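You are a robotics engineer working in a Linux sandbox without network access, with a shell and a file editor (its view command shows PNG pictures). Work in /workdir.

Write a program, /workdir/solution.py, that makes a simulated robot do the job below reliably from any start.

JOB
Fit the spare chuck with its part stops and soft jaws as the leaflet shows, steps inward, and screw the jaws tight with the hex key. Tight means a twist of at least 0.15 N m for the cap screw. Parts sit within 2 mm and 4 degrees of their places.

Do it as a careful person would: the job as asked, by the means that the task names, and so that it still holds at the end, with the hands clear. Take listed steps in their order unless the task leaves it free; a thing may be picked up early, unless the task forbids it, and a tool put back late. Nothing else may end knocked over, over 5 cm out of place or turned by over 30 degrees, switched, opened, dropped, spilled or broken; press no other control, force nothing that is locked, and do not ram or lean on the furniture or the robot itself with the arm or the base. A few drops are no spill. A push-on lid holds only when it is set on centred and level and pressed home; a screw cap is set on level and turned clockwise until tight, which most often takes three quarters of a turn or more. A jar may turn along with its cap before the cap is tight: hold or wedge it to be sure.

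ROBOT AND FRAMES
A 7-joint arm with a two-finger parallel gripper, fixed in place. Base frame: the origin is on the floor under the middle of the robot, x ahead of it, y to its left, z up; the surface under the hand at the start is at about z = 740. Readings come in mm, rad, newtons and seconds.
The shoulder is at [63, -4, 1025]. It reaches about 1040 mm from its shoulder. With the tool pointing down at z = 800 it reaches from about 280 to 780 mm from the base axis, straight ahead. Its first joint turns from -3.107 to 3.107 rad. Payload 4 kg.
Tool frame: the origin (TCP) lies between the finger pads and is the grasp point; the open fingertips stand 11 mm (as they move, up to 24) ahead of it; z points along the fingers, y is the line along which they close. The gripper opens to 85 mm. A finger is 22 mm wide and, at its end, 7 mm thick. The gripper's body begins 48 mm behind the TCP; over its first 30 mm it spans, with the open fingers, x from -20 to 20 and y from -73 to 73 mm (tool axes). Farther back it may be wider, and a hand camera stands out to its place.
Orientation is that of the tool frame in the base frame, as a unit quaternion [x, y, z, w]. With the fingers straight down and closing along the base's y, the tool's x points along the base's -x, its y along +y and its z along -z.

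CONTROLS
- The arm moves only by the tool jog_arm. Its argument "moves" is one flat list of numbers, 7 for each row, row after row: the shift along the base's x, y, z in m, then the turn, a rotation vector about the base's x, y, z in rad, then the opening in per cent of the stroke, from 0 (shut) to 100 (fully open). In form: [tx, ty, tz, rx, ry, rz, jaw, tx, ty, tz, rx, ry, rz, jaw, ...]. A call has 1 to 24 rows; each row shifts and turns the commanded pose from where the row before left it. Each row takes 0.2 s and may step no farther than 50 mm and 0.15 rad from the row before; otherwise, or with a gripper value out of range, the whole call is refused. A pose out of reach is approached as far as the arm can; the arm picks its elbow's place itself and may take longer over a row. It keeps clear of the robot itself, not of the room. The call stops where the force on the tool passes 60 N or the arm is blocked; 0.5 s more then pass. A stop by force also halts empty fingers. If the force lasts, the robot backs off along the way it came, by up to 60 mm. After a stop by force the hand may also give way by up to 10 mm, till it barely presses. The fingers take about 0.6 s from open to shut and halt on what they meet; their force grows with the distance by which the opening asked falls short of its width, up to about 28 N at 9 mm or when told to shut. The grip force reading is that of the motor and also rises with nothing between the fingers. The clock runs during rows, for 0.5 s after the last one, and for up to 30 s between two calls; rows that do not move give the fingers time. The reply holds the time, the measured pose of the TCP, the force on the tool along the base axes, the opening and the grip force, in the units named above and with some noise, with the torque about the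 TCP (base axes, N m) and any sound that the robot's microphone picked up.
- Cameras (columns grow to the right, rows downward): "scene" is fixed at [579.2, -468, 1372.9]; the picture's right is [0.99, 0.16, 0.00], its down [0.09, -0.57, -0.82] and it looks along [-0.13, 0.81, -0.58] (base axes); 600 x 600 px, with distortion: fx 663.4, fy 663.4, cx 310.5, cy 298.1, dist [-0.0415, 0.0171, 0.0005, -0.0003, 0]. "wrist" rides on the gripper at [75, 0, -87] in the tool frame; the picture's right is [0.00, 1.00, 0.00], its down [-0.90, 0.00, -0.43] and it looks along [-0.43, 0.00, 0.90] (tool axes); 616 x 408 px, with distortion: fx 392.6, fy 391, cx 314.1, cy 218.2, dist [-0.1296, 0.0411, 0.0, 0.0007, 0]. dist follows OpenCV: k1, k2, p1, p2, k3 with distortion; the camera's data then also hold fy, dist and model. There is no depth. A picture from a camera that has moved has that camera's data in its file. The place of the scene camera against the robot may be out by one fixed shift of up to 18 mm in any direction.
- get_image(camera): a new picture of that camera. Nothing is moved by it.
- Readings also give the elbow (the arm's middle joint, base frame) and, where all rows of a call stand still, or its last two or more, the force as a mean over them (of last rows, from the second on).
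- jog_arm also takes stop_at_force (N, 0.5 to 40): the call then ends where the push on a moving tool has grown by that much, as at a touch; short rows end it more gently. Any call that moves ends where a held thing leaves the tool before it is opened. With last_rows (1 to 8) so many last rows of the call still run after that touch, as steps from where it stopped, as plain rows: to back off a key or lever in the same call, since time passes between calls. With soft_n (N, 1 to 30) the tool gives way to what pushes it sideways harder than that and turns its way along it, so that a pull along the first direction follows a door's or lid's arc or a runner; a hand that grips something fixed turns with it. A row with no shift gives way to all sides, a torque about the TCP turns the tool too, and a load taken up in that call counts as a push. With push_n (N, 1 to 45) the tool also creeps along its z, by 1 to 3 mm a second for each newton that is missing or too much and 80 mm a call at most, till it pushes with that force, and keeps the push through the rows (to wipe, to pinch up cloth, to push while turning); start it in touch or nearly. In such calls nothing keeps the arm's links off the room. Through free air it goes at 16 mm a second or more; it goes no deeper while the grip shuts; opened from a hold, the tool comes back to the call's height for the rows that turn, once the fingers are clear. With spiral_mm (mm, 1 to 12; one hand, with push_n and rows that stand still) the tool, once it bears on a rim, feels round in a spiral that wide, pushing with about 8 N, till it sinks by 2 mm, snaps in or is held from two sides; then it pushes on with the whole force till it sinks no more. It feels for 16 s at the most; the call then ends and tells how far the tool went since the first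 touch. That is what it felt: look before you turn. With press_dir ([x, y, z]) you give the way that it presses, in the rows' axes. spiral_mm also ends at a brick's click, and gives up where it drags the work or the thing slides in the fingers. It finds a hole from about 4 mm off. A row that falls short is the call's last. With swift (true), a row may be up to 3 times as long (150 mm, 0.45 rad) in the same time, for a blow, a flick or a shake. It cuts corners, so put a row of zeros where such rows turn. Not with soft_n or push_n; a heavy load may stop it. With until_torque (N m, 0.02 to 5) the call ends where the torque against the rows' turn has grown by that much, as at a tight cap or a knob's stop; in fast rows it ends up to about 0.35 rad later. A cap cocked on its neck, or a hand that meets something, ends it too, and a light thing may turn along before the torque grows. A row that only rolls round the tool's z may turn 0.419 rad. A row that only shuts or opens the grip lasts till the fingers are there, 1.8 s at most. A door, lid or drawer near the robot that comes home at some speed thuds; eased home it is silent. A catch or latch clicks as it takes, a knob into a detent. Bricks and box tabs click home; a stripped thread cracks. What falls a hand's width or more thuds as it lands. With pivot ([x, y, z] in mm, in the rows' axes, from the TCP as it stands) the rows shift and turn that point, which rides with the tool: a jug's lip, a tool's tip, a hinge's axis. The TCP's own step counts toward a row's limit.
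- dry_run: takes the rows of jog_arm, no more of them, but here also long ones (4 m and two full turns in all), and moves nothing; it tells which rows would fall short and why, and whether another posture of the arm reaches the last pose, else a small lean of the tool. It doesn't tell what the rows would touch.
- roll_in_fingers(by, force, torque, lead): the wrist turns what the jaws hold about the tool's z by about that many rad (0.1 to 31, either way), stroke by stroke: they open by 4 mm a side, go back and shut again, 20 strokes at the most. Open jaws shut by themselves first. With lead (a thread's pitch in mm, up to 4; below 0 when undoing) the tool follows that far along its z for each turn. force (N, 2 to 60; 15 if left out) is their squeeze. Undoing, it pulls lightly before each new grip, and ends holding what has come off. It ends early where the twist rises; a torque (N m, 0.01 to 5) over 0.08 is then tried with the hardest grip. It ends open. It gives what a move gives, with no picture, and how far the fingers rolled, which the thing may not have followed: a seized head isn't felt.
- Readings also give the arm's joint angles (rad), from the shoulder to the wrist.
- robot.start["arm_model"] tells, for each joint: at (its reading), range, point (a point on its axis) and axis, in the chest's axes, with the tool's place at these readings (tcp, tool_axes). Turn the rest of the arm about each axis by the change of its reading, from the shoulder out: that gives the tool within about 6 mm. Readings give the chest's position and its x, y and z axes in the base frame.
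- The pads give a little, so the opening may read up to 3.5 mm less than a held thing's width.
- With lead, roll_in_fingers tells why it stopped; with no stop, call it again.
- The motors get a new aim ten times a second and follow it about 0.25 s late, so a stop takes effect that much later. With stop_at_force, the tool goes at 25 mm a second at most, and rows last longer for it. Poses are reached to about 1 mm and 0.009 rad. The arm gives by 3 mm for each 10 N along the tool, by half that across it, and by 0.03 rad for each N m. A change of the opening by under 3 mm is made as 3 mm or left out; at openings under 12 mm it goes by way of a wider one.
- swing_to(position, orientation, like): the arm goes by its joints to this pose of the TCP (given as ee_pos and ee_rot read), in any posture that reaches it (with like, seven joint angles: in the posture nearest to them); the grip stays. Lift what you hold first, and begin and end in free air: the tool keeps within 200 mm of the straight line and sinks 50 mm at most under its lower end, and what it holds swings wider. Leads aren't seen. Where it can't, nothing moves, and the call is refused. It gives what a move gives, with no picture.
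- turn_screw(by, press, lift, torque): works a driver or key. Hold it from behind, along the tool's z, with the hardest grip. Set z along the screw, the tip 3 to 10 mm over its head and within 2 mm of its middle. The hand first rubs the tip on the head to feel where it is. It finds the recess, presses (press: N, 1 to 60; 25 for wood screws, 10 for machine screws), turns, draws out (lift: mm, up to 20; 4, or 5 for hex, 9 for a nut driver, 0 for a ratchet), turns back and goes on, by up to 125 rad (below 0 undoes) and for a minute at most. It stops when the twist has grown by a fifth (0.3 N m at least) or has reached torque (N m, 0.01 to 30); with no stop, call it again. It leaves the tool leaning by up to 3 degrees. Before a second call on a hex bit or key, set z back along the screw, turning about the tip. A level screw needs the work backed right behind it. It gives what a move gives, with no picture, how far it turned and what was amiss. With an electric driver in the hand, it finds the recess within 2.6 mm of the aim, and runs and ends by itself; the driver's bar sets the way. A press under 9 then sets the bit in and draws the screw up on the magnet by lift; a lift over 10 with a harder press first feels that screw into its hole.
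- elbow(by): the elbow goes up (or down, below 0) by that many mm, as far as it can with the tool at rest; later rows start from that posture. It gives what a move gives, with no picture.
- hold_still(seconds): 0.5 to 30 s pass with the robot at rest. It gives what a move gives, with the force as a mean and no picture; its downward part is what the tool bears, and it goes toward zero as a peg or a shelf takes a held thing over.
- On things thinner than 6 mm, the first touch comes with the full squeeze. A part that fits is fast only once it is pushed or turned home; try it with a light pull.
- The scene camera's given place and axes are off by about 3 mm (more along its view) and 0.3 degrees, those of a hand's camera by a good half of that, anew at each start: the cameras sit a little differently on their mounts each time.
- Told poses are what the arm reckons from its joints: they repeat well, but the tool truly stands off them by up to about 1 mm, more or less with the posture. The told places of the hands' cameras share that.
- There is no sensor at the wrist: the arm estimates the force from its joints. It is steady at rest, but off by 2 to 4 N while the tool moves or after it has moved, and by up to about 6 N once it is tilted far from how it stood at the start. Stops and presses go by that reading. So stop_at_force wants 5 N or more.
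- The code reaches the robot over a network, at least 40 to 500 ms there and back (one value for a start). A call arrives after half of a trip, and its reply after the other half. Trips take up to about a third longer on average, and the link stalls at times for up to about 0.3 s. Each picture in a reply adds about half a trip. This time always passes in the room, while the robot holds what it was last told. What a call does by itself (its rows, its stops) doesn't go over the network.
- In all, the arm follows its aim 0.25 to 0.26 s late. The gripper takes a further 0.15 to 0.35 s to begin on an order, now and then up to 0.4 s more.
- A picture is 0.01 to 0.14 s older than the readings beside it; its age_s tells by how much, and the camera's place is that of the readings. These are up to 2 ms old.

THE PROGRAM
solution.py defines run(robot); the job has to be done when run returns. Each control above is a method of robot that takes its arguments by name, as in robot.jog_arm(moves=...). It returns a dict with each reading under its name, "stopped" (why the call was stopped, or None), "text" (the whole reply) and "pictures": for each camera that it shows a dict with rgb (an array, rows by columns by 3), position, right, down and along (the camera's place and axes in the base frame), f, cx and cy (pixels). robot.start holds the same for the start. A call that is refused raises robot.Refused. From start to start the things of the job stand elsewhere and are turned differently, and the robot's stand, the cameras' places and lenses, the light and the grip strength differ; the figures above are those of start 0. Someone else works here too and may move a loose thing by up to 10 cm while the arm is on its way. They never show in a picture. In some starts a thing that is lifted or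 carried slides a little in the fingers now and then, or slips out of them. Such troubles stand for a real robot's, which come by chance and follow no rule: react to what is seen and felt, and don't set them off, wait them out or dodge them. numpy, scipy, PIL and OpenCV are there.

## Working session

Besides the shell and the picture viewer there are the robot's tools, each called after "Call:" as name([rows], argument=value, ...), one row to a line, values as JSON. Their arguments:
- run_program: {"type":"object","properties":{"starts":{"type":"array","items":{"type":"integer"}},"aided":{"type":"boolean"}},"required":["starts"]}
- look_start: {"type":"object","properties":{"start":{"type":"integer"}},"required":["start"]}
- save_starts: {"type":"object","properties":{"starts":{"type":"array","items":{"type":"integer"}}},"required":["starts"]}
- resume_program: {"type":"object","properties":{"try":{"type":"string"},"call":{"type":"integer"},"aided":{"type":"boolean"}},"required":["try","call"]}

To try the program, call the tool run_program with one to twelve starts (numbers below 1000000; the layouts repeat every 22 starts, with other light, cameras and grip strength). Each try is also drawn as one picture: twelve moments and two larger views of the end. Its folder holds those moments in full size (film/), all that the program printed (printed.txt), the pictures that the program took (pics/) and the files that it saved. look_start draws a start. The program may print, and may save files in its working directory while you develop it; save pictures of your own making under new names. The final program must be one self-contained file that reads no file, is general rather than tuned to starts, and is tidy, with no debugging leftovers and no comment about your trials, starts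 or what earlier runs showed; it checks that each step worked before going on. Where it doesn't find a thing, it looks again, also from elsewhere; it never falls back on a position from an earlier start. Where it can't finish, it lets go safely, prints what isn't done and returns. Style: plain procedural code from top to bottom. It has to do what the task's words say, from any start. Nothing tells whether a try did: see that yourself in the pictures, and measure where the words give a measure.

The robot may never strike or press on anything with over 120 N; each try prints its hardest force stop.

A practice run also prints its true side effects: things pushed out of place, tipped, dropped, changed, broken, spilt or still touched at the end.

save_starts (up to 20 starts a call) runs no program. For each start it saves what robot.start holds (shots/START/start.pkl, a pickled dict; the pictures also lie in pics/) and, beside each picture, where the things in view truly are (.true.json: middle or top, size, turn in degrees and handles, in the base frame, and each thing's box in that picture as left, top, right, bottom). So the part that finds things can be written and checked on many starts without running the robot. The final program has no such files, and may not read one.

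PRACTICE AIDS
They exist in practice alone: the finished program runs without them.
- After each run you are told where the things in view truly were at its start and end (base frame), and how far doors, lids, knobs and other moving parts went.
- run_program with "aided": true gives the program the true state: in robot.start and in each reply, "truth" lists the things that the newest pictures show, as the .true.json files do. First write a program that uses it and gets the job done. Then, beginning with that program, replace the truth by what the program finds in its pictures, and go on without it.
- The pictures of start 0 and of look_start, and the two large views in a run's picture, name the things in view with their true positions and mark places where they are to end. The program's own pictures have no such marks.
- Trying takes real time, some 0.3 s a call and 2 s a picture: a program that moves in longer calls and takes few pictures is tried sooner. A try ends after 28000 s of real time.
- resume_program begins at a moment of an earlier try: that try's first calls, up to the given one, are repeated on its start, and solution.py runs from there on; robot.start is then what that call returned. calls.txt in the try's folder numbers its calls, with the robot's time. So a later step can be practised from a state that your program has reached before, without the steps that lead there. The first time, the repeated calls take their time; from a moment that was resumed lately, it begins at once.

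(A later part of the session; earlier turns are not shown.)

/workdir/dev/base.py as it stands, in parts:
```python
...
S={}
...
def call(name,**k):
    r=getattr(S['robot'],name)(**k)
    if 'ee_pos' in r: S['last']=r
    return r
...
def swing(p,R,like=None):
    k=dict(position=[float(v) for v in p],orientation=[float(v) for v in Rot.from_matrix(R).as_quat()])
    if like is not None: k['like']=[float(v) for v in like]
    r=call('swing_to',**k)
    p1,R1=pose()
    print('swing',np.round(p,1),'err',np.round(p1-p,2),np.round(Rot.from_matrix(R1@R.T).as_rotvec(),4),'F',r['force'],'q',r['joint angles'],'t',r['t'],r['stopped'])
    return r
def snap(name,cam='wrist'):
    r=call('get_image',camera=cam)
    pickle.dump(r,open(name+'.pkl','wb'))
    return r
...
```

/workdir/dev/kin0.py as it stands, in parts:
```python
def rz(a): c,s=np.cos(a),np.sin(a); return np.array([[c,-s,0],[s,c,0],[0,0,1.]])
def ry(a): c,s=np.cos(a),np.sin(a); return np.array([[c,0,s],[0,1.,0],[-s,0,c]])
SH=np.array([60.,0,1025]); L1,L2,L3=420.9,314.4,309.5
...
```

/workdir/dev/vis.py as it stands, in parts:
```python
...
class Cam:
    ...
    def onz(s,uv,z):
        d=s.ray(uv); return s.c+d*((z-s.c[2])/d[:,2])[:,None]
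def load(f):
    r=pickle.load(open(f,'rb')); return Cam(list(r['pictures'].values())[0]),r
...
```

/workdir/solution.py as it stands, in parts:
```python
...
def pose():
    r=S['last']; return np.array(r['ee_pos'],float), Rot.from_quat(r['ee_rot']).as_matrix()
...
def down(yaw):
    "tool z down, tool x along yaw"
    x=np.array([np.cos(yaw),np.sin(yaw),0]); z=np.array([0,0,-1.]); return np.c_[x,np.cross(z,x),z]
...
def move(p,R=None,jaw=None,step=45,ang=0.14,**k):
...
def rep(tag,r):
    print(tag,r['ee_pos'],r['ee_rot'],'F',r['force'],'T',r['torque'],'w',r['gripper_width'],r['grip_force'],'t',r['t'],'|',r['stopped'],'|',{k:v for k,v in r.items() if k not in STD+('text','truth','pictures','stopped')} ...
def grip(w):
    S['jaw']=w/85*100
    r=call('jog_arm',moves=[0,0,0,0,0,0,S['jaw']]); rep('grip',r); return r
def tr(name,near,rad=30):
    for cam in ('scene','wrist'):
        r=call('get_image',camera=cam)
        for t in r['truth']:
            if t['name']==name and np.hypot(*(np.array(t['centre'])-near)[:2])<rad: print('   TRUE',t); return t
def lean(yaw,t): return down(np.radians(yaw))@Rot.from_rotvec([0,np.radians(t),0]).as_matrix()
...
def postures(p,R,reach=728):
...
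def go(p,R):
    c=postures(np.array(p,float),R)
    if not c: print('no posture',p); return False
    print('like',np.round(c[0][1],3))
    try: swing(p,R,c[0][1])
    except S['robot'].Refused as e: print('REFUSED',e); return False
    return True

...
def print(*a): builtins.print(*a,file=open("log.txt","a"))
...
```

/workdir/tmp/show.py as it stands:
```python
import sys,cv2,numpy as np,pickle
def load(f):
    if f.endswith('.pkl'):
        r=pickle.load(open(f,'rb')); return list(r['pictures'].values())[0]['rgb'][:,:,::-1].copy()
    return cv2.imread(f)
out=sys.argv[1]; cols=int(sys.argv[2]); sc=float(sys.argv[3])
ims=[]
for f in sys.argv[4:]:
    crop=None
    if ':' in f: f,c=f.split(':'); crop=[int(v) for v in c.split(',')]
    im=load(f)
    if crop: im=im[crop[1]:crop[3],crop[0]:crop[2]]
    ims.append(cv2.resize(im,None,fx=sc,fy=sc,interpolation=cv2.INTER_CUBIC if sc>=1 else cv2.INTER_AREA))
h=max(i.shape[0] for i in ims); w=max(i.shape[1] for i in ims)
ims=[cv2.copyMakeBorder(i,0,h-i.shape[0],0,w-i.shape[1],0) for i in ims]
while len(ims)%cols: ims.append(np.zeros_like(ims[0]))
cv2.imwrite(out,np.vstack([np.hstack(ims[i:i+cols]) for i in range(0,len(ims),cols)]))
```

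View /workdir/tmp/a.png

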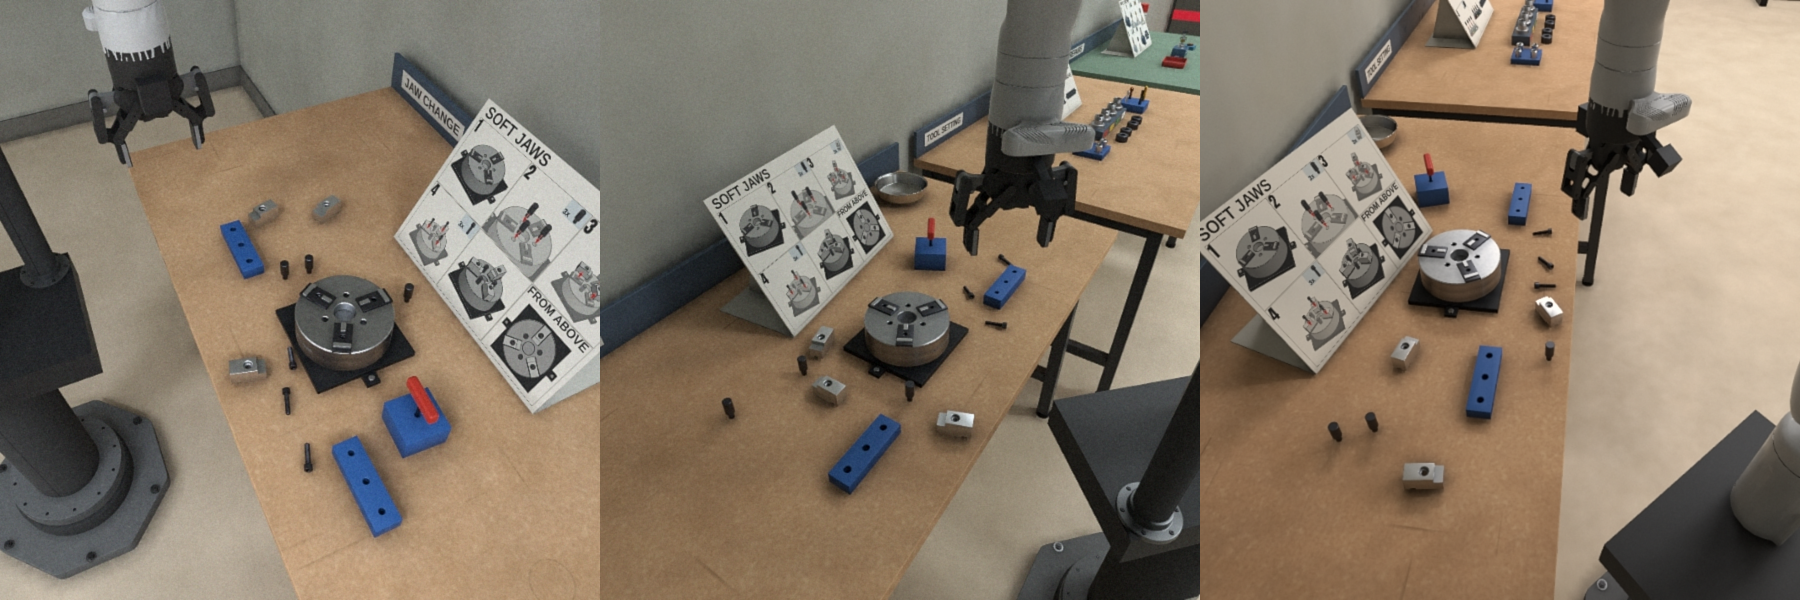

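```bash
cd /workdir; cat > tmp/t3.py <<'E'
import sys; sys.path.insert(0,'dev')
from vis import *
np.set_printoptions(suppress=True,precision=0)
for s,px in ((15,[(45,270),(0,130),(103,370),(72,252)]),(3,[(552,517),(590,330),(452,403),(500,520)]),(1,[(570,510),(400,550),(556,412)])):
    d=pickle.load(open(f'shots/{s}/start.pkl','rb')); c=Cam(d['pictures']['scene']); print(s,c.c,c.onz(px,740.), c.onz(px[1:2],1000.))
for s in range(22):
    d=pickle.load(open(f'shots/{s}/start.pkl','rb')); print(s,np.array(d['pictures']['scene']['position']),d['ee_pos'],d['joint angles'])
print(d['arm_model'])
E
python tmp/t3.py
```

```text
15 [ 799.  328. 1539.] [[ -60.  166.  740.]
 [-571.  128.  740.]
 [ 206.  222.  740.]
 [ -87.  220.  740.]] [[-126.  193. 1000.]]
3 [-342.  575. 1423.] [[ -52.  163.  740.]
 [ 290. -141.  740.]
 [ 173.  215.  740.]
 [ -40.  238.  740.]] [[  49.  132. 1000.]]
1 [  50.  467. 1490.] [[  58.  -12.  740.]
 [ 170.  220.  740.]
 [ 168. -136.  740.]] [[ 129.  305. 1000.]]
0 [ 579. -468. 1373.] [452.0, 301.8, 1057.5] [0.599, 0.452, -0.093, 1.239, 0.04, 1.452, 2.456]
1 [  50.  467. 1490.] [441.0, -1.2, 1055.0] [2.15, -0.724, 1.395, 1.658, 0.712, 1.62, 2.372]
2 [-321. -650. 1424.] [314.8, -335.4, 1058.0] [-0.892, 0.272, 0.042, 1.499, -0.01, 1.37, -2.206]
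3 [-342.  575. 1423.] [147.2, 346.2, 1086.9] [1.307, 0.11, -0.014, 1.611, 0.002, 1.421, 1.82]
4 [ 386.   74. 1785.] [457.4, 48.1, 1095.2] [-0.726, 0.628, -1.559, 1.435, 0.632, 1.672, 2.388]
5 [ 124.  825. 1466.] [454.4, 71.5, 1031.6] [-0.63, 0.508, -1.248, 1.602, 0.489, 1.388, 2.471]
6 [ 261.  678. 1341.] [410.1, -207.8, 1081.8] [-0.01, 0.255, 0.702, 1.497, -0.166, 1.447, -2.426]
7 [  56. 1040. 1649.] [364.1, 281.1, 1068.6] [0.641, 0.255, -0.136, 1.491, 0.035, 1.396, 2.365]
8 [ 676. -203. 1608.] [-24.9, 375.4, 1069.4] [1.499, 0.202, -0.36, 1.571, 0.072, 1.381, 1.276]
9 [   7. -516. 1796.] [153.8, 433.2, 1055.7] [1.293, 0.328, -0.087, 1.429, 0.028, 1.384, 1.759]
10 [-669.  366. 1757.] [417.2, 192.2, 1071.1] [0.049, 0.283, -0.593, 1.497, 0.159, 1.41, 2.494]
11 [ 382.  641. 1607.] [411.0, -162.6, 1104.1] [0.023, 0.185, 0.572, 1.491, -0.099, 1.497, -2.592]
12 [-136. -389. 1473.] [438.1, -169.3, 1106.1] [-0.075, 0.248, 0.471, 1.4, -0.112, 1.52, -2.601]
13 [ 382.  768. 1576.] [433.8, 90.1, 1050.4] [-0.599, 0.405, -1.189, 1.606, 0.38, 1.389, 2.51]
14 [ 251.  647. 1323.] [409.5, -290.3, 1067.0] [-0.449, 0.353, 0.367, 1.374, -0.126, 1.438, -2.332]
15 [ 799.  328. 1539.] [147.9, 407.4, 1078.1] [1.367, 0.253, 0.016, 1.459, -0.003, 1.429, 1.791]
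16 [  84. -611. 1358.] [473.4, 267.3, 1058.9] [0.387, 0.463, -0.311, 1.239, 0.138, 1.459, 2.457]
17 [ 647. -409. 1495.] [215.7, 308.7, 1102.0] [1.093, 0.079, -0.007, 1.597, 0.0, 1.466, 2.04]
18 [ -21. -361. 1369.] [213.2, 380.7, 1005.9] [1.166, 0.283, -0.024, 1.656, 0.007, 1.201, 1.95]
19 [ 278.  577. 1656.] [459.7, 23.6, 1051.4] [-0.764, 0.504, -1.286, 1.555, 0.487, 1.449, 2.588]
20 [ 324.  758. 1565.] [274.0, 369.4, 1043.3] [1.009, 0.295, -0.045, 1.517, 0.014, 1.332, 2.084]
21 [ 301.  784. 1457.] [482.9, -172.9, 1008.0] [0.105, 0.442, 0.749, 1.52, -0.307, 1.3, -2.464]
{'at': [0.10472, 0.44157, 0.74962, 1.52053, -0.30735, 1.30079, -2.4644], 'range': [[-3.05433, 3.05433], [-2.19911, 2.19911], [-3.05433, 3.05433], [0.03491, 2.53073], [-3.05433, 3.05433], [-2.04204, 2.04204], [-3.05433, 3.05433]], 'point': [[60.0, 0.0, -128.4], [60.6, -5.3, 0.0], [150.6, -2.3, 190.2], [243.5, 12.2, 378.5], [403.2, -109.0, 321.1], [482.7, -173.0, 292.8], [482.8, -172.8, 125.3]], 'axis': [[0.0, 0.0, 1.0], [-0.1045, 0.9945, 0.0], [-0.425, -0.0447, -0.9041], [0.5361, 0.7923, -0.2912], [-0.7498, 0.6054, 0.2669], [0.6283, 0.778, 0.0004], [-0.0002, -0.0004, 1.0]], 'slides': [False, False, False, False, False, False, False], 'tcp': [482.9, -172.7, -16.7], 'tool_axes': [[-1.0, 0.0023, -0.0002], [0.0023, 1.0, 0.0004], [0.0002, 0.0004, -1.0]]}
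```

```bash
cd /workdir; sed -n 36,56p runs/009_start22/calls.txt; cat dev/base.py dev/kin0.py > solution.py; cat >> solution.py <<'E'

import builtins
def print(*a): builtins.print(*a,file=open("log.txt","a"))
def fk(q):
    A=rz(q[0])@ry(q[1]); e=SH+A[:,2]*L1; A=A@rz(-q[2])@ry(q[3]); w=e+A[:,2]*L2
    A=A@rz(-q[4])@ry(q[5])@rz(np.pi-q[6]); return w+A[:,2]*L3,A
def tryq(q,like=True):
    p,R=fk(q)
    try: swing(p,R,q if like else None); return True
    except S['robot'].Refused as e: print('REFUSED',np.round(q,2),e); return False
def run(robot):
    S['robot']=robot; S['last']=robot.start; S['jaw']=0
    call('hold_still',seconds=0.5)
    a=np.array([-0.346, 0.367, -0.051, 2.19, 1.623, -0.569, -0.899]); b=np.array([ 0.821,0.691,0,1.449,0.798,1.151,1.174])
    print(S['last']['joint angles'])
    tryq(b)
    for s in (0.8,0.6,0.5,0.4,0.2):
        if tryq(a+(b-a)*s): break
    tryq(b); tryq(a); tryq(b,False)
    # look at the mast
    for i,(q) in enumerate(([0.3,0.3,0,1.3,0,1.9,0],[0.3,0.3,0,1.3,-1.2,1.9,0],[0.3,0.3,0,1.3,-1.2,1.9,-1.5],[-0.3,0.3,0,1.3,-1.5,1.9,-1.5],[-0.3,0.3,0,1.3,1.5,1.9,1.5])):
        if tryq(np.array(q)): snap(f'm{i}')
    for q1 in (1.2,1.5,1.6,1.7,1.8,1.9,2.0): 
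        if not tryq(np.array([q1,0.408,0,1.671,0,0.65,0])): break
E
```

```text
36 77.5 s jog_arm
37 78.5 s jog_arm
38 78.7 s get_image
39 78.9 s get_image
40 80.0 s jog_arm
41 89.4 s swing_to
42 90.6 s jog_arm
43 92.3 s jog_arm
44 93.5 s jog_arm
45 93.6 s get_image
46 95.3 s jog_arm
47 95.6 s get_image
48 97.5 s jog_arm
49 97.7 s get_image
50 97.9 s get_image
51 98.1 s get_image
52 101.2 s jog_arm
53 101.3 s get_image
54 101.5 s get_image
55 101.8 s get_image
56 103.0 s jog_arm
```

Call:
resume_program(try="009_start22", call=46)

```text
start 22: the program ran to its end; ended at 102 s after 16 calls; force stops 0; side effects: ck screw0 is still touched; picture: runs/010_start22/film.png
truly, at the start (base frame, mm): part stop middle [428.0, 301.0, 760.0], turned -2.0 degrees; soft jaw middle [418.0, 507.0, 755.0], turned -5.0 degrees; part stop middle [461.0, 181.0, 760.0], turned 134.0 degrees; soft jaw middle [306.0, 325.0, 755.0], turned 65.0 degrees; part stop middle [488.0, 407.0, 760.0], turned 87.0 degrees; soft jaw middle [622.0, 421.0, 755.0], turned 132.0 degrees; cap screw middle [572.0, 44.0, 745.0], turned -33.0 degrees; cap screw middle [720.0, 163.0, 745.0], turned 86.0 degrees; cap screw middle [489.0, 213.0, 745.0], turned -165.0 degrees; stop block middle [332.0, 403.0, 751.0], turned -45.0 degrees
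truly, at the end (base frame, mm): part stop middle [428.0, 301.0, 760.0], turned -2.0 degrees; soft jaw middle [586.0, 238.0, 822.0], turned -75.0 degrees; part stop middle [461.0, 181.0, 760.0], turned 134.0 degrees; soft jaw middle [522.0, 304.0, 822.0], turned 165.0 degrees; part stop middle [488.0, 407.0, 760.0], turned 87.0 degrees; soft jaw middle [622.0, 421.0, 755.0], turned 132.0 degrees; cap screw middle [574.0, 40.0, 915.0], turned -40.0 degrees; cap screw middle [720.0, 163.0, 745.0], turned 86.0 degrees; cap screw middle [489.0, 213.0, 745.0], turned -165.0 degrees; screw block middle [686.0, 49.0, 753.0], turned -45.0 degrees; hex key middle [782.0, 269.0, 793.0], turned -33.0 degrees; key block middle [782.0, 269.0, 763.0], turned -33.0 degrees
```

```bash
cd /workdir; cut -c1-220 runs/010_start22/log.txt; ls runs/010_start22; python tmp/show.py tmp/a.png 3 0.8 runs/010_start22/m*.pkl
```

```text
[-0.346, 0.367, -0.049, 2.192, 1.621, -0.569, -0.895]
REFUSED [0.82 0.69 0.   1.45 0.8  1.15 1.17] it found no way there; nothing moved
REFUSED [ 0.59  0.63 -0.01  1.6   0.96  0.81  0.76] it found no way there; nothing moved
REFUSED [ 0.35  0.56 -0.02  1.75  1.13  0.46  0.34] it found no way there; nothing moved
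REFUSED [ 0.24  0.53 -0.03  1.82  1.21  0.29  0.14] it found no way there; nothing moved
REFUSED [ 0.12  0.5  -0.03  1.89  1.29  0.12 -0.07] it found no way there; nothing moved
swing [627.6  27.5 929.8] err [-0.09  0.01  0.23] [0.0064 0.0022 0.0008] F [-0.2, 0.9, -3.2] q [-0.14, 0.435, -0.07, 2.037, 1.482, -0.22, -0.503] t 99.1 None
REFUSED [0.82 0.69 0.   1.45 0.8  1.15 1.17] it found no way there; nothing moved
swing [550.3  25.2 936.7] err [ 0.34 -0.45  0.39] [-0.0047  0.0006  0.0027] F [-0.6, -0.6, -0.3] q [-0.363, 0.368, -0.068, 2.183, 1.642, -0.562, -0.911] t 101.3 None
REFUSED [0.82 0.69 0.   1.45 0.8  1.15 1.17] it found no way there; nothing moved
REFUSED [0.3 0.3 0.  1.3 0.  1.9 0. ] it found no way there; nothing moved
REFUSED [ 0.3  0.3  0.   1.3 -1.2  1.9  0. ] it found no way there; nothing moved
REFUSED [ 0.3  0.3  0.   1.3 -1.2  1.9 -1.5] it found no way there; nothing moved
REFUSED [-0.3  0.3  0.   1.3 -1.5  1.9 -1.5] it found no way there; nothing moved
REFUSED [-0.3  0.3  0.   1.3  1.5  1.9  1.5] it found no way there; nothing moved
REFUSED [1.2  0.41 0.   1.67 0.   0.65 0.  ] it found no way there; nothing moved
calls.txt
film
film.png
log.txt
printed.txt
solution.pyTraceback (most recent call last):
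  File "/workdir/tmp/show.py", line 11, in <module>
    im=load(f)
  File "/workdir/tmp/show.py", line 4, in load
    r=pickle.load(open(f,'rb')); return list(r['pictures'].values())[0]['rgb'][:,:,::-1].copy()
                  ~~~~^^^^^^^^
FileNotFoundError: [Errno 2] No such file or directory: 'runs/010_start22/m*.pkl'
```

View /workdir/runs/010_start22/film.png

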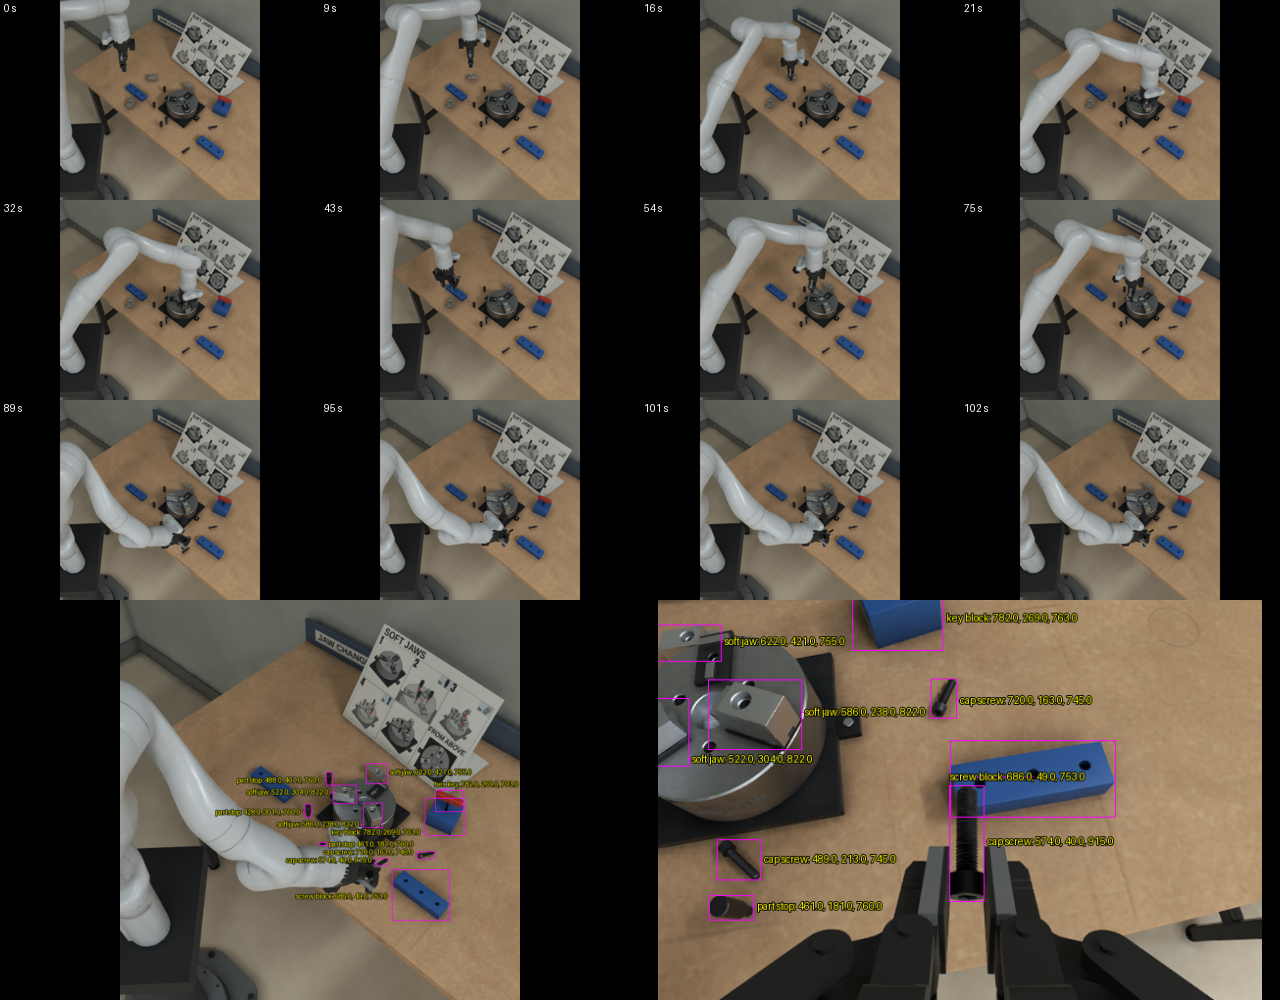

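```bash
cd /workdir; python - <<'E'
s=open('solution.py').read()
s=s[:s.index('def run(robot)')]+'''def run(robot):
    S['robot']=robot; S['last']=robot.start; S['jaw']=0
    call('hold_still',seconds=0.5)
    a=np.array([-0.346, 0.367, -0.051, 2.19, 1.623, -0.569, -0.899]); b=np.array([ 0.821,0.691,0,1.449,0.798,1.151,1.174])
    print('roll only'); tryq(a+[0,0,0,0,0,0,1.5]); tryq(a)
    print('J1 only'); tryq(a+[0.6,0,0,0,0,0,0]); tryq(a)
    print('J6 only'); tryq(a+[0,0,0,0,0,0.4,0]); tryq(a+[0,0,0,0,0,0.8,0]); tryq(a+[0,0,0,0,0,1.2,0]); tryq(a)
    print('J4 only'); tryq(a+[0,0,0,-0.7,0,0,0]); tryq(a)
    print('dry'); p,R=fk(b); p0,R0=pose(); r=call('dry_run',moves=[float(v) for v in np.r_[(p-p0)/1000,Rot.from_matrix(R@R0.T).as_rotvec(),0]]); print(r['text'])
    print('put down'); tryq(a); p,R=pose(); move(p-[0,0,168]); grip(35); move(p); grip(85)
    tryq(b); tryq(a); tryq(b)
    for i,(q) in enumerate(([0.3,0.3,0,1.3,0,1.9,0],[0.3,0.3,0,1.3,-1.2,1.9,0],[0.3,0.3,0,1.3,-1.2,1.9,-1.5],[-0.3,0.3,0,1.3,-1.5,1.9,-1.5],[-0.3,0.3,0,1.3,1.5,1.9,1.5])):
        if tryq(np.array(q)): snap(f'm{i}')
    for q1 in (0.5,1.2,1.5,1.6,1.7,1.8,1.9,2.0): 
        if not tryq(np.array([q1,0.408,0,1.671,0,0.65,0])): break
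'''
open('solution.py','w').write(s)
E
```

```text
(no output)
```

Call:
resume_program(try="009_start22", call=46)

```text
start 22: the program ran to its end; ended at 189 s after 35 calls; force stops 0; side effects: ck screw0 on the floor; picture: runs/011_start22/film.png
truly, at the start (base frame, mm): part stop middle [428.0, 301.0, 760.0], turned -2.0 degrees; soft jaw middle [418.0, 507.0, 755.0], turned -5.0 degrees; part stop middle [461.0, 181.0, 760.0], turned 134.0 degrees; soft jaw middle [306.0, 325.0, 755.0], turned 65.0 degrees; part stop middle [488.0, 407.0, 760.0], turned 87.0 degrees; soft jaw middle [622.0, 421.0, 755.0], turned 132.0 degrees; cap screw middle [572.0, 44.0, 745.0], turned -33.0 degrees; cap screw middle [720.0, 163.0, 745.0], turned 86.0 degrees; cap screw middle [489.0, 213.0, 745.0], turned -165.0 degrees; stop block middle [332.0, 403.0, 751.0], turned -45.0 degrees
truly, at the end (base frame, mm): part stop middle [428.0, 301.0, 760.0], turned -2.0 degrees; soft jaw middle [586.0, 238.0, 822.0], turned -75.0 degrees; part stop middle [461.0, 181.0, 760.0], turned 134.0 degrees; soft jaw middle [522.0, 304.0, 822.0], turned 165.0 degrees; part stop middle [488.0, 407.0, 760.0], turned 87.0 degrees; soft jaw middle [622.0, 421.0, 755.0], turned 132.0 degrees; cap screw middle [720.0, 163.0, 745.0], turned 86.0 degrees; cap screw middle [489.0, 213.0, 745.0], turned -165.0 degrees; stop block middle [332.0, 403.0, 751.0], turned -45.0 degrees
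```

```bash
cd /workdir; cut -c1-200 runs/011_start22/log.txt; ls runs/011_start22; python tmp/show.py tmp/a.png 3 0.8 runs/011_start22/m*.pkl
```

```text
roll only
swing [550.3  25.2 936.7] err [ 0.24  0.45 -0.31] [-0.0007  0.0017 -0.0049] F [-2.1, -0.4, -0.6] q [-0.368, 0.368, -0.08, 2.187, 1.628, -0.555, 0.593] t 102.7 None
swing [550.3  25.2 936.7] err [ 0.04 -0.25  0.39] [-0.0011  0.0017  0.0042] F [0.1, -0.2, -1.8] q [-0.356, 0.368, -0.058, 2.182, 1.646, -0.571, -0.916] t 108.9 None
J1 only
swing [450.4 297.6 936.7] err [-0.03  0.12 -0.21] [-0.0016 -0.0008 -0.0039] F [-0.4, 1.6, -1.4] q [0.23, 0.368, -0.08, 2.189, 1.625, -0.555, -0.901] t 111.4 None
swing [550.3  25.2 936.7] err [-0.16 -0.25  0.09] [-0.0037  0.0036  0.0031] F [0.0, 1.8, -0.9] q [-0.351, 0.367, -0.054, 2.183, 1.644, -0.569, -0.916] t 113.7 None
J6 only
swing [545.  -92.4 900.9] err [ 0.04 -0.31 -0.44] [0.0023 0.0003 0.0033] F [0.3, 3.9, -1.4] q [-0.333, 0.368, -0.026, 2.187, 1.635, -0.187, -0.908] t 115.7 None
swing [ 511.9 -210.8  905.4] err [-0.04 -0.64 -0.01] [-0.0038  0.0011 -0.0003] F [0.2, 2.0, -1.8] q [-0.337, 0.368, -0.037, 2.185, 1.607, 0.227, -0.881] t 117.7 None
swing [ 456.4 -311.3  949.4] err [-0.12 -0.31 -0.02] [-0.0022  0.0004 -0.0025] F [0.0, 2.1, -2.8] q [-0.34, 0.368, -0.04, 2.187, 1.621, 0.628, -0.897] t 119.6 None
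REFUSED [-0.35  0.37 -0.05  2.19  1.62 -0.57 -0.9 ] it found no way there; nothing moved
J4 only
REFUSED [-0.35  0.37 -0.05  1.49  1.62 -0.57 -0.9 ] it found no way there; nothing moved
REFUSED [-0.35  0.37 -0.05  2.19  1.62 -0.57 -0.9 ] it found no way there; nothing moved
dry
every row is in reach
put down
REFUSED [-0.35  0.37 -0.05  2.19  1.62 -0.57 -0.9 ] it found no way there; nothing moved
move [ 456.3 -311.6  781.4] err [ 0.4  0.6 -0.3] [0.0018 0.0002 0.0002] F [0.0, 1.8, -1.6] w 12.9 q [-0.485, 0.876, -0.243, 2.255, 2.182, 0.974, -1.564] t 122.0
grip [456.5, -311.2, 781.3] [0.907, 0.101, 0.11, 0.393] F [0.0, 1.9, -1.4] T [-0.29, -0.24, -0.01] w 34.7 0.0 t 123.3 | None | {'heard': 'thud'}
move [ 456.3 -311.6  949.4] err [ 0.  -0.2  0.2] [ 0.0002 -0.0018  0.0008] F [0.1, 2.5, -2.8] w 34.7 q [-0.361, 0.368, -0.066, 2.185, 1.621, 0.635, -0.894] t 124.9
grip [456.3, -311.7, 949.2] [0.907, 0.101, 0.11, 0.393] F [0.1, 2.6, -2.8] T [-0.5, -0.29, -0.15] w 85.0 0.0 t 126.6 | None | {}
swing [571.3 252.2 945.7] err [-0.21  0.05 -0.01] [ 0.0028 -0.0047 -0.0018] F [0.4, -0.5, -1.7] q [0.808, 0.689, -0.021, 1.45, 0.813, 1.155, 1.161] t 133.3 None
swing [550.3  25.2 936.7] err [-0.16  0.05  0.29] [ 0.0009 -0.0024  0.0025] F [0.6, 0.9, -2.6] q [-0.346, 0.368, -0.044, 2.189, 1.625, -0.578, -0.894] t 140.2 None
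swing [571.3 252.2 945.7] err [ 0.09  0.05 -0.11] [ 0.0035 -0.0042  0.003 ] F [0.3, -0.9, -2.5] q [0.812, 0.688, -0.012, 1.454, 0.81, 1.148, 1.168] t 147.0 None
swing [ 375.3   97.5 1128.1] err [ 0.26 -0.55  0.31] [ 0.0032 -0.002  -0.0026] F [0.6, 1.4, -0.6] q [0.326, 0.297, 0.047, 1.3, -0.01, 1.899, 0.017] t 151.2 None
swing [ 299.9  359.9 1314.8] err [ 0.02  0.06 -0.16] [-0.0016  0.0013  0.0021] F [-0.1, 1.4, 0.1] q [0.274, 0.304, -0.035, 1.295, -1.19, 1.895, -0.005] t 155.7 None
swing [ 299.9  359.9 1314.8] err [-0.38 -0.24  0.14] [0.0012 0.0029 0.002 ] F [-0.8, 0.8, 0.0] q [0.29, 0.302, -0.01, 1.3, -1.199, 1.902, -1.501] t 161.1 None
swing [ 469.3  179.2 1400.1] err [-0.07 -0.3  -0.13] [-0.0039  0.0021  0.0006] F [-1.1, -0.4, -0.8] q [-0.295, 0.3, 0.012, 1.295, -1.501, 1.906, -1.504] t 163.8 None
swing [ 296.6 -379.  1400.1] err [0.   0.29 0.27] [-0.0007 -0.0039  0.0007] F [1.7, -0.6, -2.0] q [-0.288, 0.298, 0.019, 1.295, 1.494, 1.892, 1.501] t 177.9 None
swing [556.5 271.2 974.8] err [-0.41 -0.15 -0.33] [ 0.0015 -0.0029 -0.0001] F [0.6, -0.2, 0.2] q [0.473, 0.407, -0.033, 1.674, 0.023, 0.644, -0.016] t 183.3 None
swing [265.  527.3 974.8] err [-0.51 -0.02 -0.33] [-0.0033 -0.0039 -0.0035] F [0.7, 0.4, -1.0] q [1.204, 0.408, 0.003, 1.669, 0.009, 0.654, -0.01] t 185.9 None
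swing [100.  564.4 974.8] err [-0.22  0.04 -0.43] [-0.0023 -0.002  -0.0019] F [-0.2, 1.9, -0.7] q [1.477, 0.41, -0.031, 1.665, 0.028, 0.656, -0.023] t 187.6 None
swing [ 43.5 565.5 974.8] err [-0.18 -0.23  0.17] [-0.0025 -0.0028 -0.0023] F [1.0, 3.1, -0.5] q [1.602, 0.408, 0.003, 1.669, 0.002, 0.654, -0.002] t 188.7 None
REFUSED [1.7  0.41 0.   1.67 0.   0.65 0.  ] it found no way there; nothing moved
calls.txt
film
film.png
log.txt
m0.pkl
m1.pkl
m2.pkl
m3.pkl
m4.pkl
pics
printed.txt
solution.py
```

View /workdir/tmp/a.png

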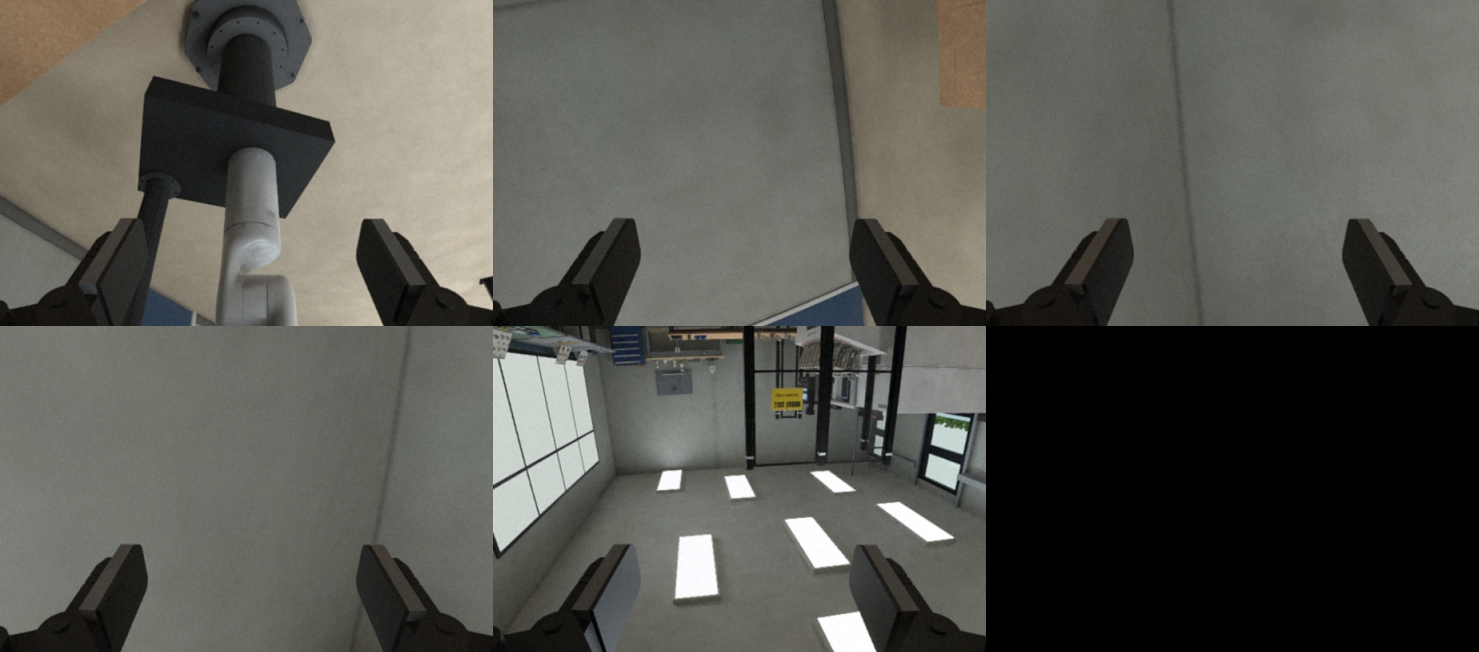

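```bash
cd /workdir; python - <<'E'
s=open('solution.py').read()
s=s[:s.index('def run(robot)')]+'''def steps(p,R):
    b=postures(np.array(p,float),R)[0][1]; a=np.array(S['last']['joint angles'])
    g=[fk(a+(b-a)*s)[1][2] for s in np.linspace(0,1,21)]
    n=int(sum(np.linalg.norm(g[i+1]-g[i]) for i in range(20))/0.4)+1
    for s in np.arange(1,n+1)/n:
        assert tryq(a+(b-a)*s) or s<1
def run(robot):
    S['robot']=robot; S['last']=robot.start; S['jaw']=0
    call('hold_still',seconds=0.5)
    C=np.array([572.8,289.7,801]); a=np.radians(45.0+240); h=C+52.3*np.array([np.cos(a),np.sin(a),0])
    tipT=np.array([17.6,0,50.7]); axT=np.array([0.6539,0,0.7566])
    beta=np.arctan2(axT[0],axT[2])
    R=down(np.radians(27+110))@Rot.from_rotvec([0,-beta,0]).as_matrix()
    top=h+[0,0,36]
    steps(top+[0,0,60]-R@tipT,R); snap('w4'); move(top+[0,0,5]-R@tipT,R); snap('w5'); tr('cap screw',h)
    r=move(top+[0,0,-34]-R@tipT,R,step=3,stop_at_force=6); rep('ins',r); snap('w6'); tr('cap screw',h)
    grip(30); p1,R1=pose(); move(p1-R1[:,2]*60); tr('cap screw',h); snap('w7')
    # key block
    grip(85); go([620,200,950],lean(57,30))
    K=np.array([782,270,780.]); e=np.array([np.cos(np.radians(57)),np.sin(np.radians(57)),0])
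    R=lean(57,30); p=K-20*e
    move(p-R[:,2]*110,R); move(p-R[:,2]*60,R); r=move(p,R,step=10,stop_at_force=10); rep('blk',r); grip(0)
    d=np.array([-182,-170,0])
    move(p+[0,0,35],R); move(p+[0,-120,35],R,step=25); move(p+d+[0,0,35],R,step=25); move(p+d+[0,0,6],R,step=25); r=move(p+d+[0,0,-3],R,step=2,stop_at_force=8); grip(85); move(p+d-R[:,2]*110,R)
    t=tr('hex key',K+d,60); x,y,_=t['centre']; ky=np.radians(t['yaw'])
    grip(45); go([x,y,920],down(ky)); move([x,y,880],down(ky)); snap('k3'); move([x,y,828],down(ky)); snap('k4'); grip(0); snap('k5')
    move([x,y,895],down(ky),step=10); snap('k6'); move([x,y,970],down(ky)); snap('k7'); tr('hex key',[x,y,0])
    go([h[0],h[1],970],down(np.radians(30))); snap('k8')
    move([h[0],h[1],848+6+82]); snap('k9'); snap('k9s','scene')
    for i in range(10):
        r=call('turn_screw',by=125,press=10,lift=5,torque=0.6); rep('turn',r); print(r['joint angles']); tr('cap screw',h); tr('hex key',h); snap(f't{i}')
        p1,R1=pose(); tip=p1+R1[:,2]*82; yaw=np.arctan2(R1[1,0],R1[0,0])
        if r['stopped']: print(r['text']); break
        move(tip+[0,0,82],down(yaw))
    r=call('turn_screw',by=125,press=10,lift=5,torque=1.0); rep('turn',r); print(r['text']); tr('cap screw',h); tr('hex key',h)
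    p1,R1=pose(); move(p1+[0,0,50],step=5); snap('u0'); tr('cap screw',h); tr('hex key',h); tr('soft jaw',h)
    go([x,y,970],down(ky)); move([x,y,880],down(ky)); snap('u1'); r=move([x,y,824],down(ky),step=4,stop_at_force=8); rep('back',r); tr('hex key',[x,y,0]); grip(45); move([x,y,890]); tr('hex key',[x,y,0]); snap('u2')
'''
open('solution.py','w').write(s)
E
```

```text
(no output)
```

Call:
resume_program(try="009_start22", call=46, aided=true)

```text
start 22: the program ran to its end; ended at 242 s after 74 calls; force stops 0; side effects: ck key block was pushed out of place; picture: runs/012_start22/film.png
truly, at the start (base frame, mm): part stop middle [428.0, 301.0, 760.0], turned -2.0 degrees; soft jaw middle [418.0, 507.0, 755.0], turned -5.0 degrees; part stop middle [461.0, 181.0, 760.0], turned 134.0 degrees; soft jaw middle [306.0, 325.0, 755.0], turned 65.0 degrees; part stop middle [488.0, 407.0, 760.0], turned 87.0 degrees; soft jaw middle [622.0, 421.0, 755.0], turned 132.0 degrees; cap screw middle [572.0, 44.0, 745.0], turned -33.0 degrees; cap screw middle [720.0, 163.0, 745.0], turned 86.0 degrees; cap screw middle [489.0, 213.0, 745.0], turned -165.0 degrees; stop block middle [332.0, 403.0, 751.0], turned -45.0 degrees
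truly, at the end (base frame, mm): part stop middle [428.0, 301.0, 760.0], turned -2.0 degrees; soft jaw middle [586.0, 239.0, 822.0], turned -75.0 degrees; part stop middle [461.0, 181.0, 760.0], turned 134.0 degrees; soft jaw middle [522.0, 304.0, 822.0], turned 165.0 degrees; part stop middle [488.0, 407.0, 760.0], turned 87.0 degrees; soft jaw middle [622.0, 421.0, 755.0], turned 132.0 degrees; cap screw middle [720.0, 163.0, 745.0], turned 86.0 degrees; cap screw middle [473.0, 220.0, 745.0], turned -175.0 degrees; key block middle [601.0, 87.0, 778.0], turned -15.0 degrees; screw block middle [687.0, 49.0, 753.0], turned -45.0 degrees; hex key middle [430.0, 99.0, 748.0], turned 131.0 degrees; stop block middle [332.0, 403.0, 751.0], turned -45.0 degrees
```

```bash
cd /workdir; cut -c1-230 runs/012_start22/log.txt | grep -v '^like' | grep -v -E '^(t|ee_pos|ee_rot|force|gripper_width|grip_force|joint angles|elbow|chest position|chest axes):' | grep -v '^move'
```

```text
swing [616.1  24.1 929.5] err [-0.31 -0.01 -0.03] [-0.0008  0.0036  0.001 ] F [0.3, 1.8, -1.5] q [-0.176, 0.422, -0.068, 2.061, 1.524, -0.271, -0.583] t 98.2 None
swing [663.8  43.3 931.7] err [ 0.06  0.16 -0.16] [ 0.0008  0.0013 -0.0017] F [-1.7, -0.4, -1.4] q [0.035, 0.476, -0.042, 1.941, 1.471, 0.01, -0.33] t 100.1 None
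swing [686.3  80.4 936.9] err [-0.05  0.25 -0.06] [ 0.0029 -0.0002  0.0018] F [-1.2, -0.4, -2.1] q [0.237, 0.529, -0.019, 1.817, 1.196, 0.286, 0.155] t 102.2 None
swing [679.1 131.6 941.3] err [ 0.17  0.39 -0.23] [-0.005  -0.0002 -0.0018] F [0.7, -0.5, -2.9] q [0.429, 0.585, -0.021, 1.691, 1.077, 0.585, 0.483] t 104.0 None
swing [640.7 191.3 944.1] err [-0.42  0.38  0.15] [0.0016 0.0019 0.0035] F [0.5, 0.4, -2.4] q [0.618, 0.635, -0.017, 1.567, 0.935, 0.867, 0.838] t 105.8 None
swing [571.8 252.7 946.9] err [ 0.07 -0.01 -0.67] [ 0.0002 -0.0016 -0.0033] F [2.4, -0.2, -1.6] q [0.812, 0.695, -0.014, 1.44, 0.805, 1.161, 1.171] t 107.7 None
   TRUE {'name': 'cap screw', 'centre': [586.0, 239.0, 862.0], 'size': [13.0, 13.0, 43.0], 'yaw': 117.0, 'tilt': 2, 'foot_top_z': [840.0, 884.0]}
STOPPED stopped in row 13: the force on the tool changed by as much as was asked; the commanded pose now lies on the row's line, as far along as the tool got
ins [572.1, 252.3, 863.0] [0.341, 0.874, -0.127, 0.322] F [-0.6, 1.8, -0.5] T [-0.28, -0.18, -0.07] w 12.9 37.9 t 112.6 | stopped in row 13: the force on the tool changed by as much as was asked; the commanded pose now lies on the
   TRUE {'name': 'cap screw', 'centre': [586.0, 238.0, 832.0], 'size': [13.0, 13.0, 43.0], 'yaw': 117.0, 'tilt': 1, 'foot_top_z': [811.0, 854.0]}
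grip [572.2, 252.3, 863.0] [0.341, 0.874, -0.127, 0.322] F [-0.5, 1.6, -1.3] T [-0.26, -0.21, -0.07] w 29.6 0.0 t 114.2 | None | {}
   TRUE {'name': 'cap screw', 'centre': [586.0, 240.0, 826.0], 'size': [13.0, 13.0, 43.0], 'yaw': 114.0, 'tilt': 0, 'foot_top_z': [804.0, 847.0]}
grip [543.3, 279.6, 908.1] [0.344, 0.872, -0.131, 0.322] F [1.5, 2.2, -1.5] T [-0.27, -0.01, -0.27] w 85.0 0.0 t 117.1 | None | {}
swing [620 200 950] err [-0.2  0.2 -0.3] [0.0011 0.0039 0.0011] F [-0.6, 0.0, -1.8] q [0.108, 0.541, -0.054, 1.593, -0.553, 0.728, 1.215] t 121.9 None
blk [770.4, 253.5, 779.7] [0.85, 0.459, 0.227, -0.122] F [-0.6, 0.6, 0.9] T [-0.23, 0.03, -0.07] w 85.0 0.1 t 127.5 | None | {}
grip [770.6, 253.3, 780.2] [0.848, 0.463, 0.227, -0.123] F [-0.4, 0.9, 0.4] T [-0.15, -0.01, -0.13] w 72.2 37.6 t 129.2 | None | {}
STOPPED stopped in row 4: the force on the tool changed by as much as was asked; the commanded pose now lies on the row's line, as far along as the tool got
grip [588.0, 81.5, 795.7] [0.845, 0.464, 0.238, -0.116] F [-2.4, 1.4, 1.6] T [-0.28, -0.16, -0.16] w 85.0 0.1 t 138.3 | None | {}
   TRUE {'name': 'hex key', 'centre': [582.0, 102.0, 803.0], 'size': [70.0, 16.0, 95.0], 'yaw': -37.0, 'tilt': 26, 'foot_top_z': [745.0, 862.0]}
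grip [560.1, 37.5, 875.0] [0.849, 0.46, 0.228, -0.124] F [1.0, 0.7, -0.8] T [-0.16, 0.06, -0.09] w 45.2 0.0 t 141.2 | None | {}
swing [582. 102. 920.] err [ 0.1  0.2 -0.1] [-0.0006 -0.0019 -0.0015] F [-0.7, 0.8, -0.6] q [0.202, 0.628, 0.017, 1.388, -0.01, 1.122, -0.831] t 149.4 None
grip [581.6, 102.1, 827.9] [0.949, -0.314, -0.003, -0.001] F [-0.6, 1.1, 0.7] T [-0.08, -0.07, -0.22] w 16.0 36.5 t 153.7 | None | {}
   TRUE {'name': 'hex key', 'centre': [583.0, 101.0, 944.0], 'size': [70.0, 16.0, 95.0], 'yaw': -37.0, 'tilt': 29, 'foot_top_z': [886.0, 1002.0]}
swing [586.3 239.2 970. ] err [-0.14 -0.18  0.1 ] [-0.0039 -0.001  -0.006 ] F [-0.6, 0.7, -0.7] q [0.422, 0.702, -0.007, 1.084, 0.009, 1.358, 0.089] t 161.5 None
turn [605.6, 256.4, 875.7] [-0.678, 0.723, 0.072, 0.111] F [1.4, 0.6, 0.5] T [-0.19, 0.09, 0.03] w 15.6 38.3 t 189.9 | the bit has left its recess | {'turned': 2.129}
[0.503, 0.754, 0.328, 1.372, -0.555, 0.979, -1.611]
   TRUE {'name': 'cap screw', 'centre': [586.0, 240.0, 826.0], 'size': [13.0, 13.0, 43.0], 'yaw': 114.0, 'tilt': 0, 'foot_top_z': [804.0, 847.0]}
   TRUE {'name': 'hex key', 'centre': [607.0, 259.0, 848.0], 'size': [70.0, 16.0, 95.0], 'yaw': -95.0, 'tilt': 18, 'foot_top_z': [792.0, 904.0]}
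torque: [-0.19, 0.09, 0.03]
turned: 2.129
stopped: the bit has left its recess
turn [612.4, 240.7, 874.6] [-0.556, 0.773, 0.186, 0.242] F [0.3, 0.6, 0.4] T [-0.12, -0.03, -0.15] w 15.6 37.8 t 227.7 | the bit has left its recess | {'turned': 3.648}
torque: [-0.12, -0.03, -0.15]
turned: 3.648
stopped: the bit has left its recess
   TRUE {'name': 'cap screw', 'centre': [586.0, 240.0, 826.0], 'size': [13.0, 13.0, 43.0], 'yaw': 114.0, 'tilt': 0, 'foot_top_z': [804.0, 847.0]}
   TRUE {'name': 'cap screw', 'centre': [586.0, 240.0, 826.0], 'size': [13.0, 13.0, 43.0], 'yaw': 114.0, 'tilt': 0, 'foot_top_z': [804.0, 847.0]}
   TRUE {'name': 'soft jaw', 'centre': [586.0, 239.0, 822.0], 'size': [56.0, 26.0, 30.0], 'yaw': -75.0, 'tilt': 0, 'foot_top_z': [807.0, 837.0]}
swing [582. 102. 970.] err [-0.3 -0.8  0. ] [ 0.0051  0.0025 -0.0015] F [1.6, 1.2, -0.1] q [0.182, 0.586, -0.009, 1.293, 0.0, 1.264, -0.836] t 235.8 None
STOPPED stopped in row 4: the force on the tool changed by as much as was asked; the commanded pose now lies on the row's line, as far along as the tool got
back [582.4, 103.1, 875.4] [0.948, -0.319, 0.002, 0.003] F [1.3, 0.9, 2.4] T [-0.16, 0.22, 0.03] w 15.6 37.7 t 238.7 | stopped in row 4: the force on the tool changed by as much as was asked; the commanded pose now lies on the row
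   TRUE {'name': 'hex key', 'centre': [586.0, 100.0, 848.0], 'size': [70.0, 16.0, 95.0], 'yaw': -37.0, 'tilt': 33, 'foot_top_z': [789.0, 907.0]}
grip [582.4, 103.1, 875.3] [0.949, -0.315, 0.002, 0.003] F [2.1, 0.5, 1.5] T [-0.14, 0.26, 0.05] w 45.2 0.1 t 240.1 | None | {'heard': 'thud'}
```

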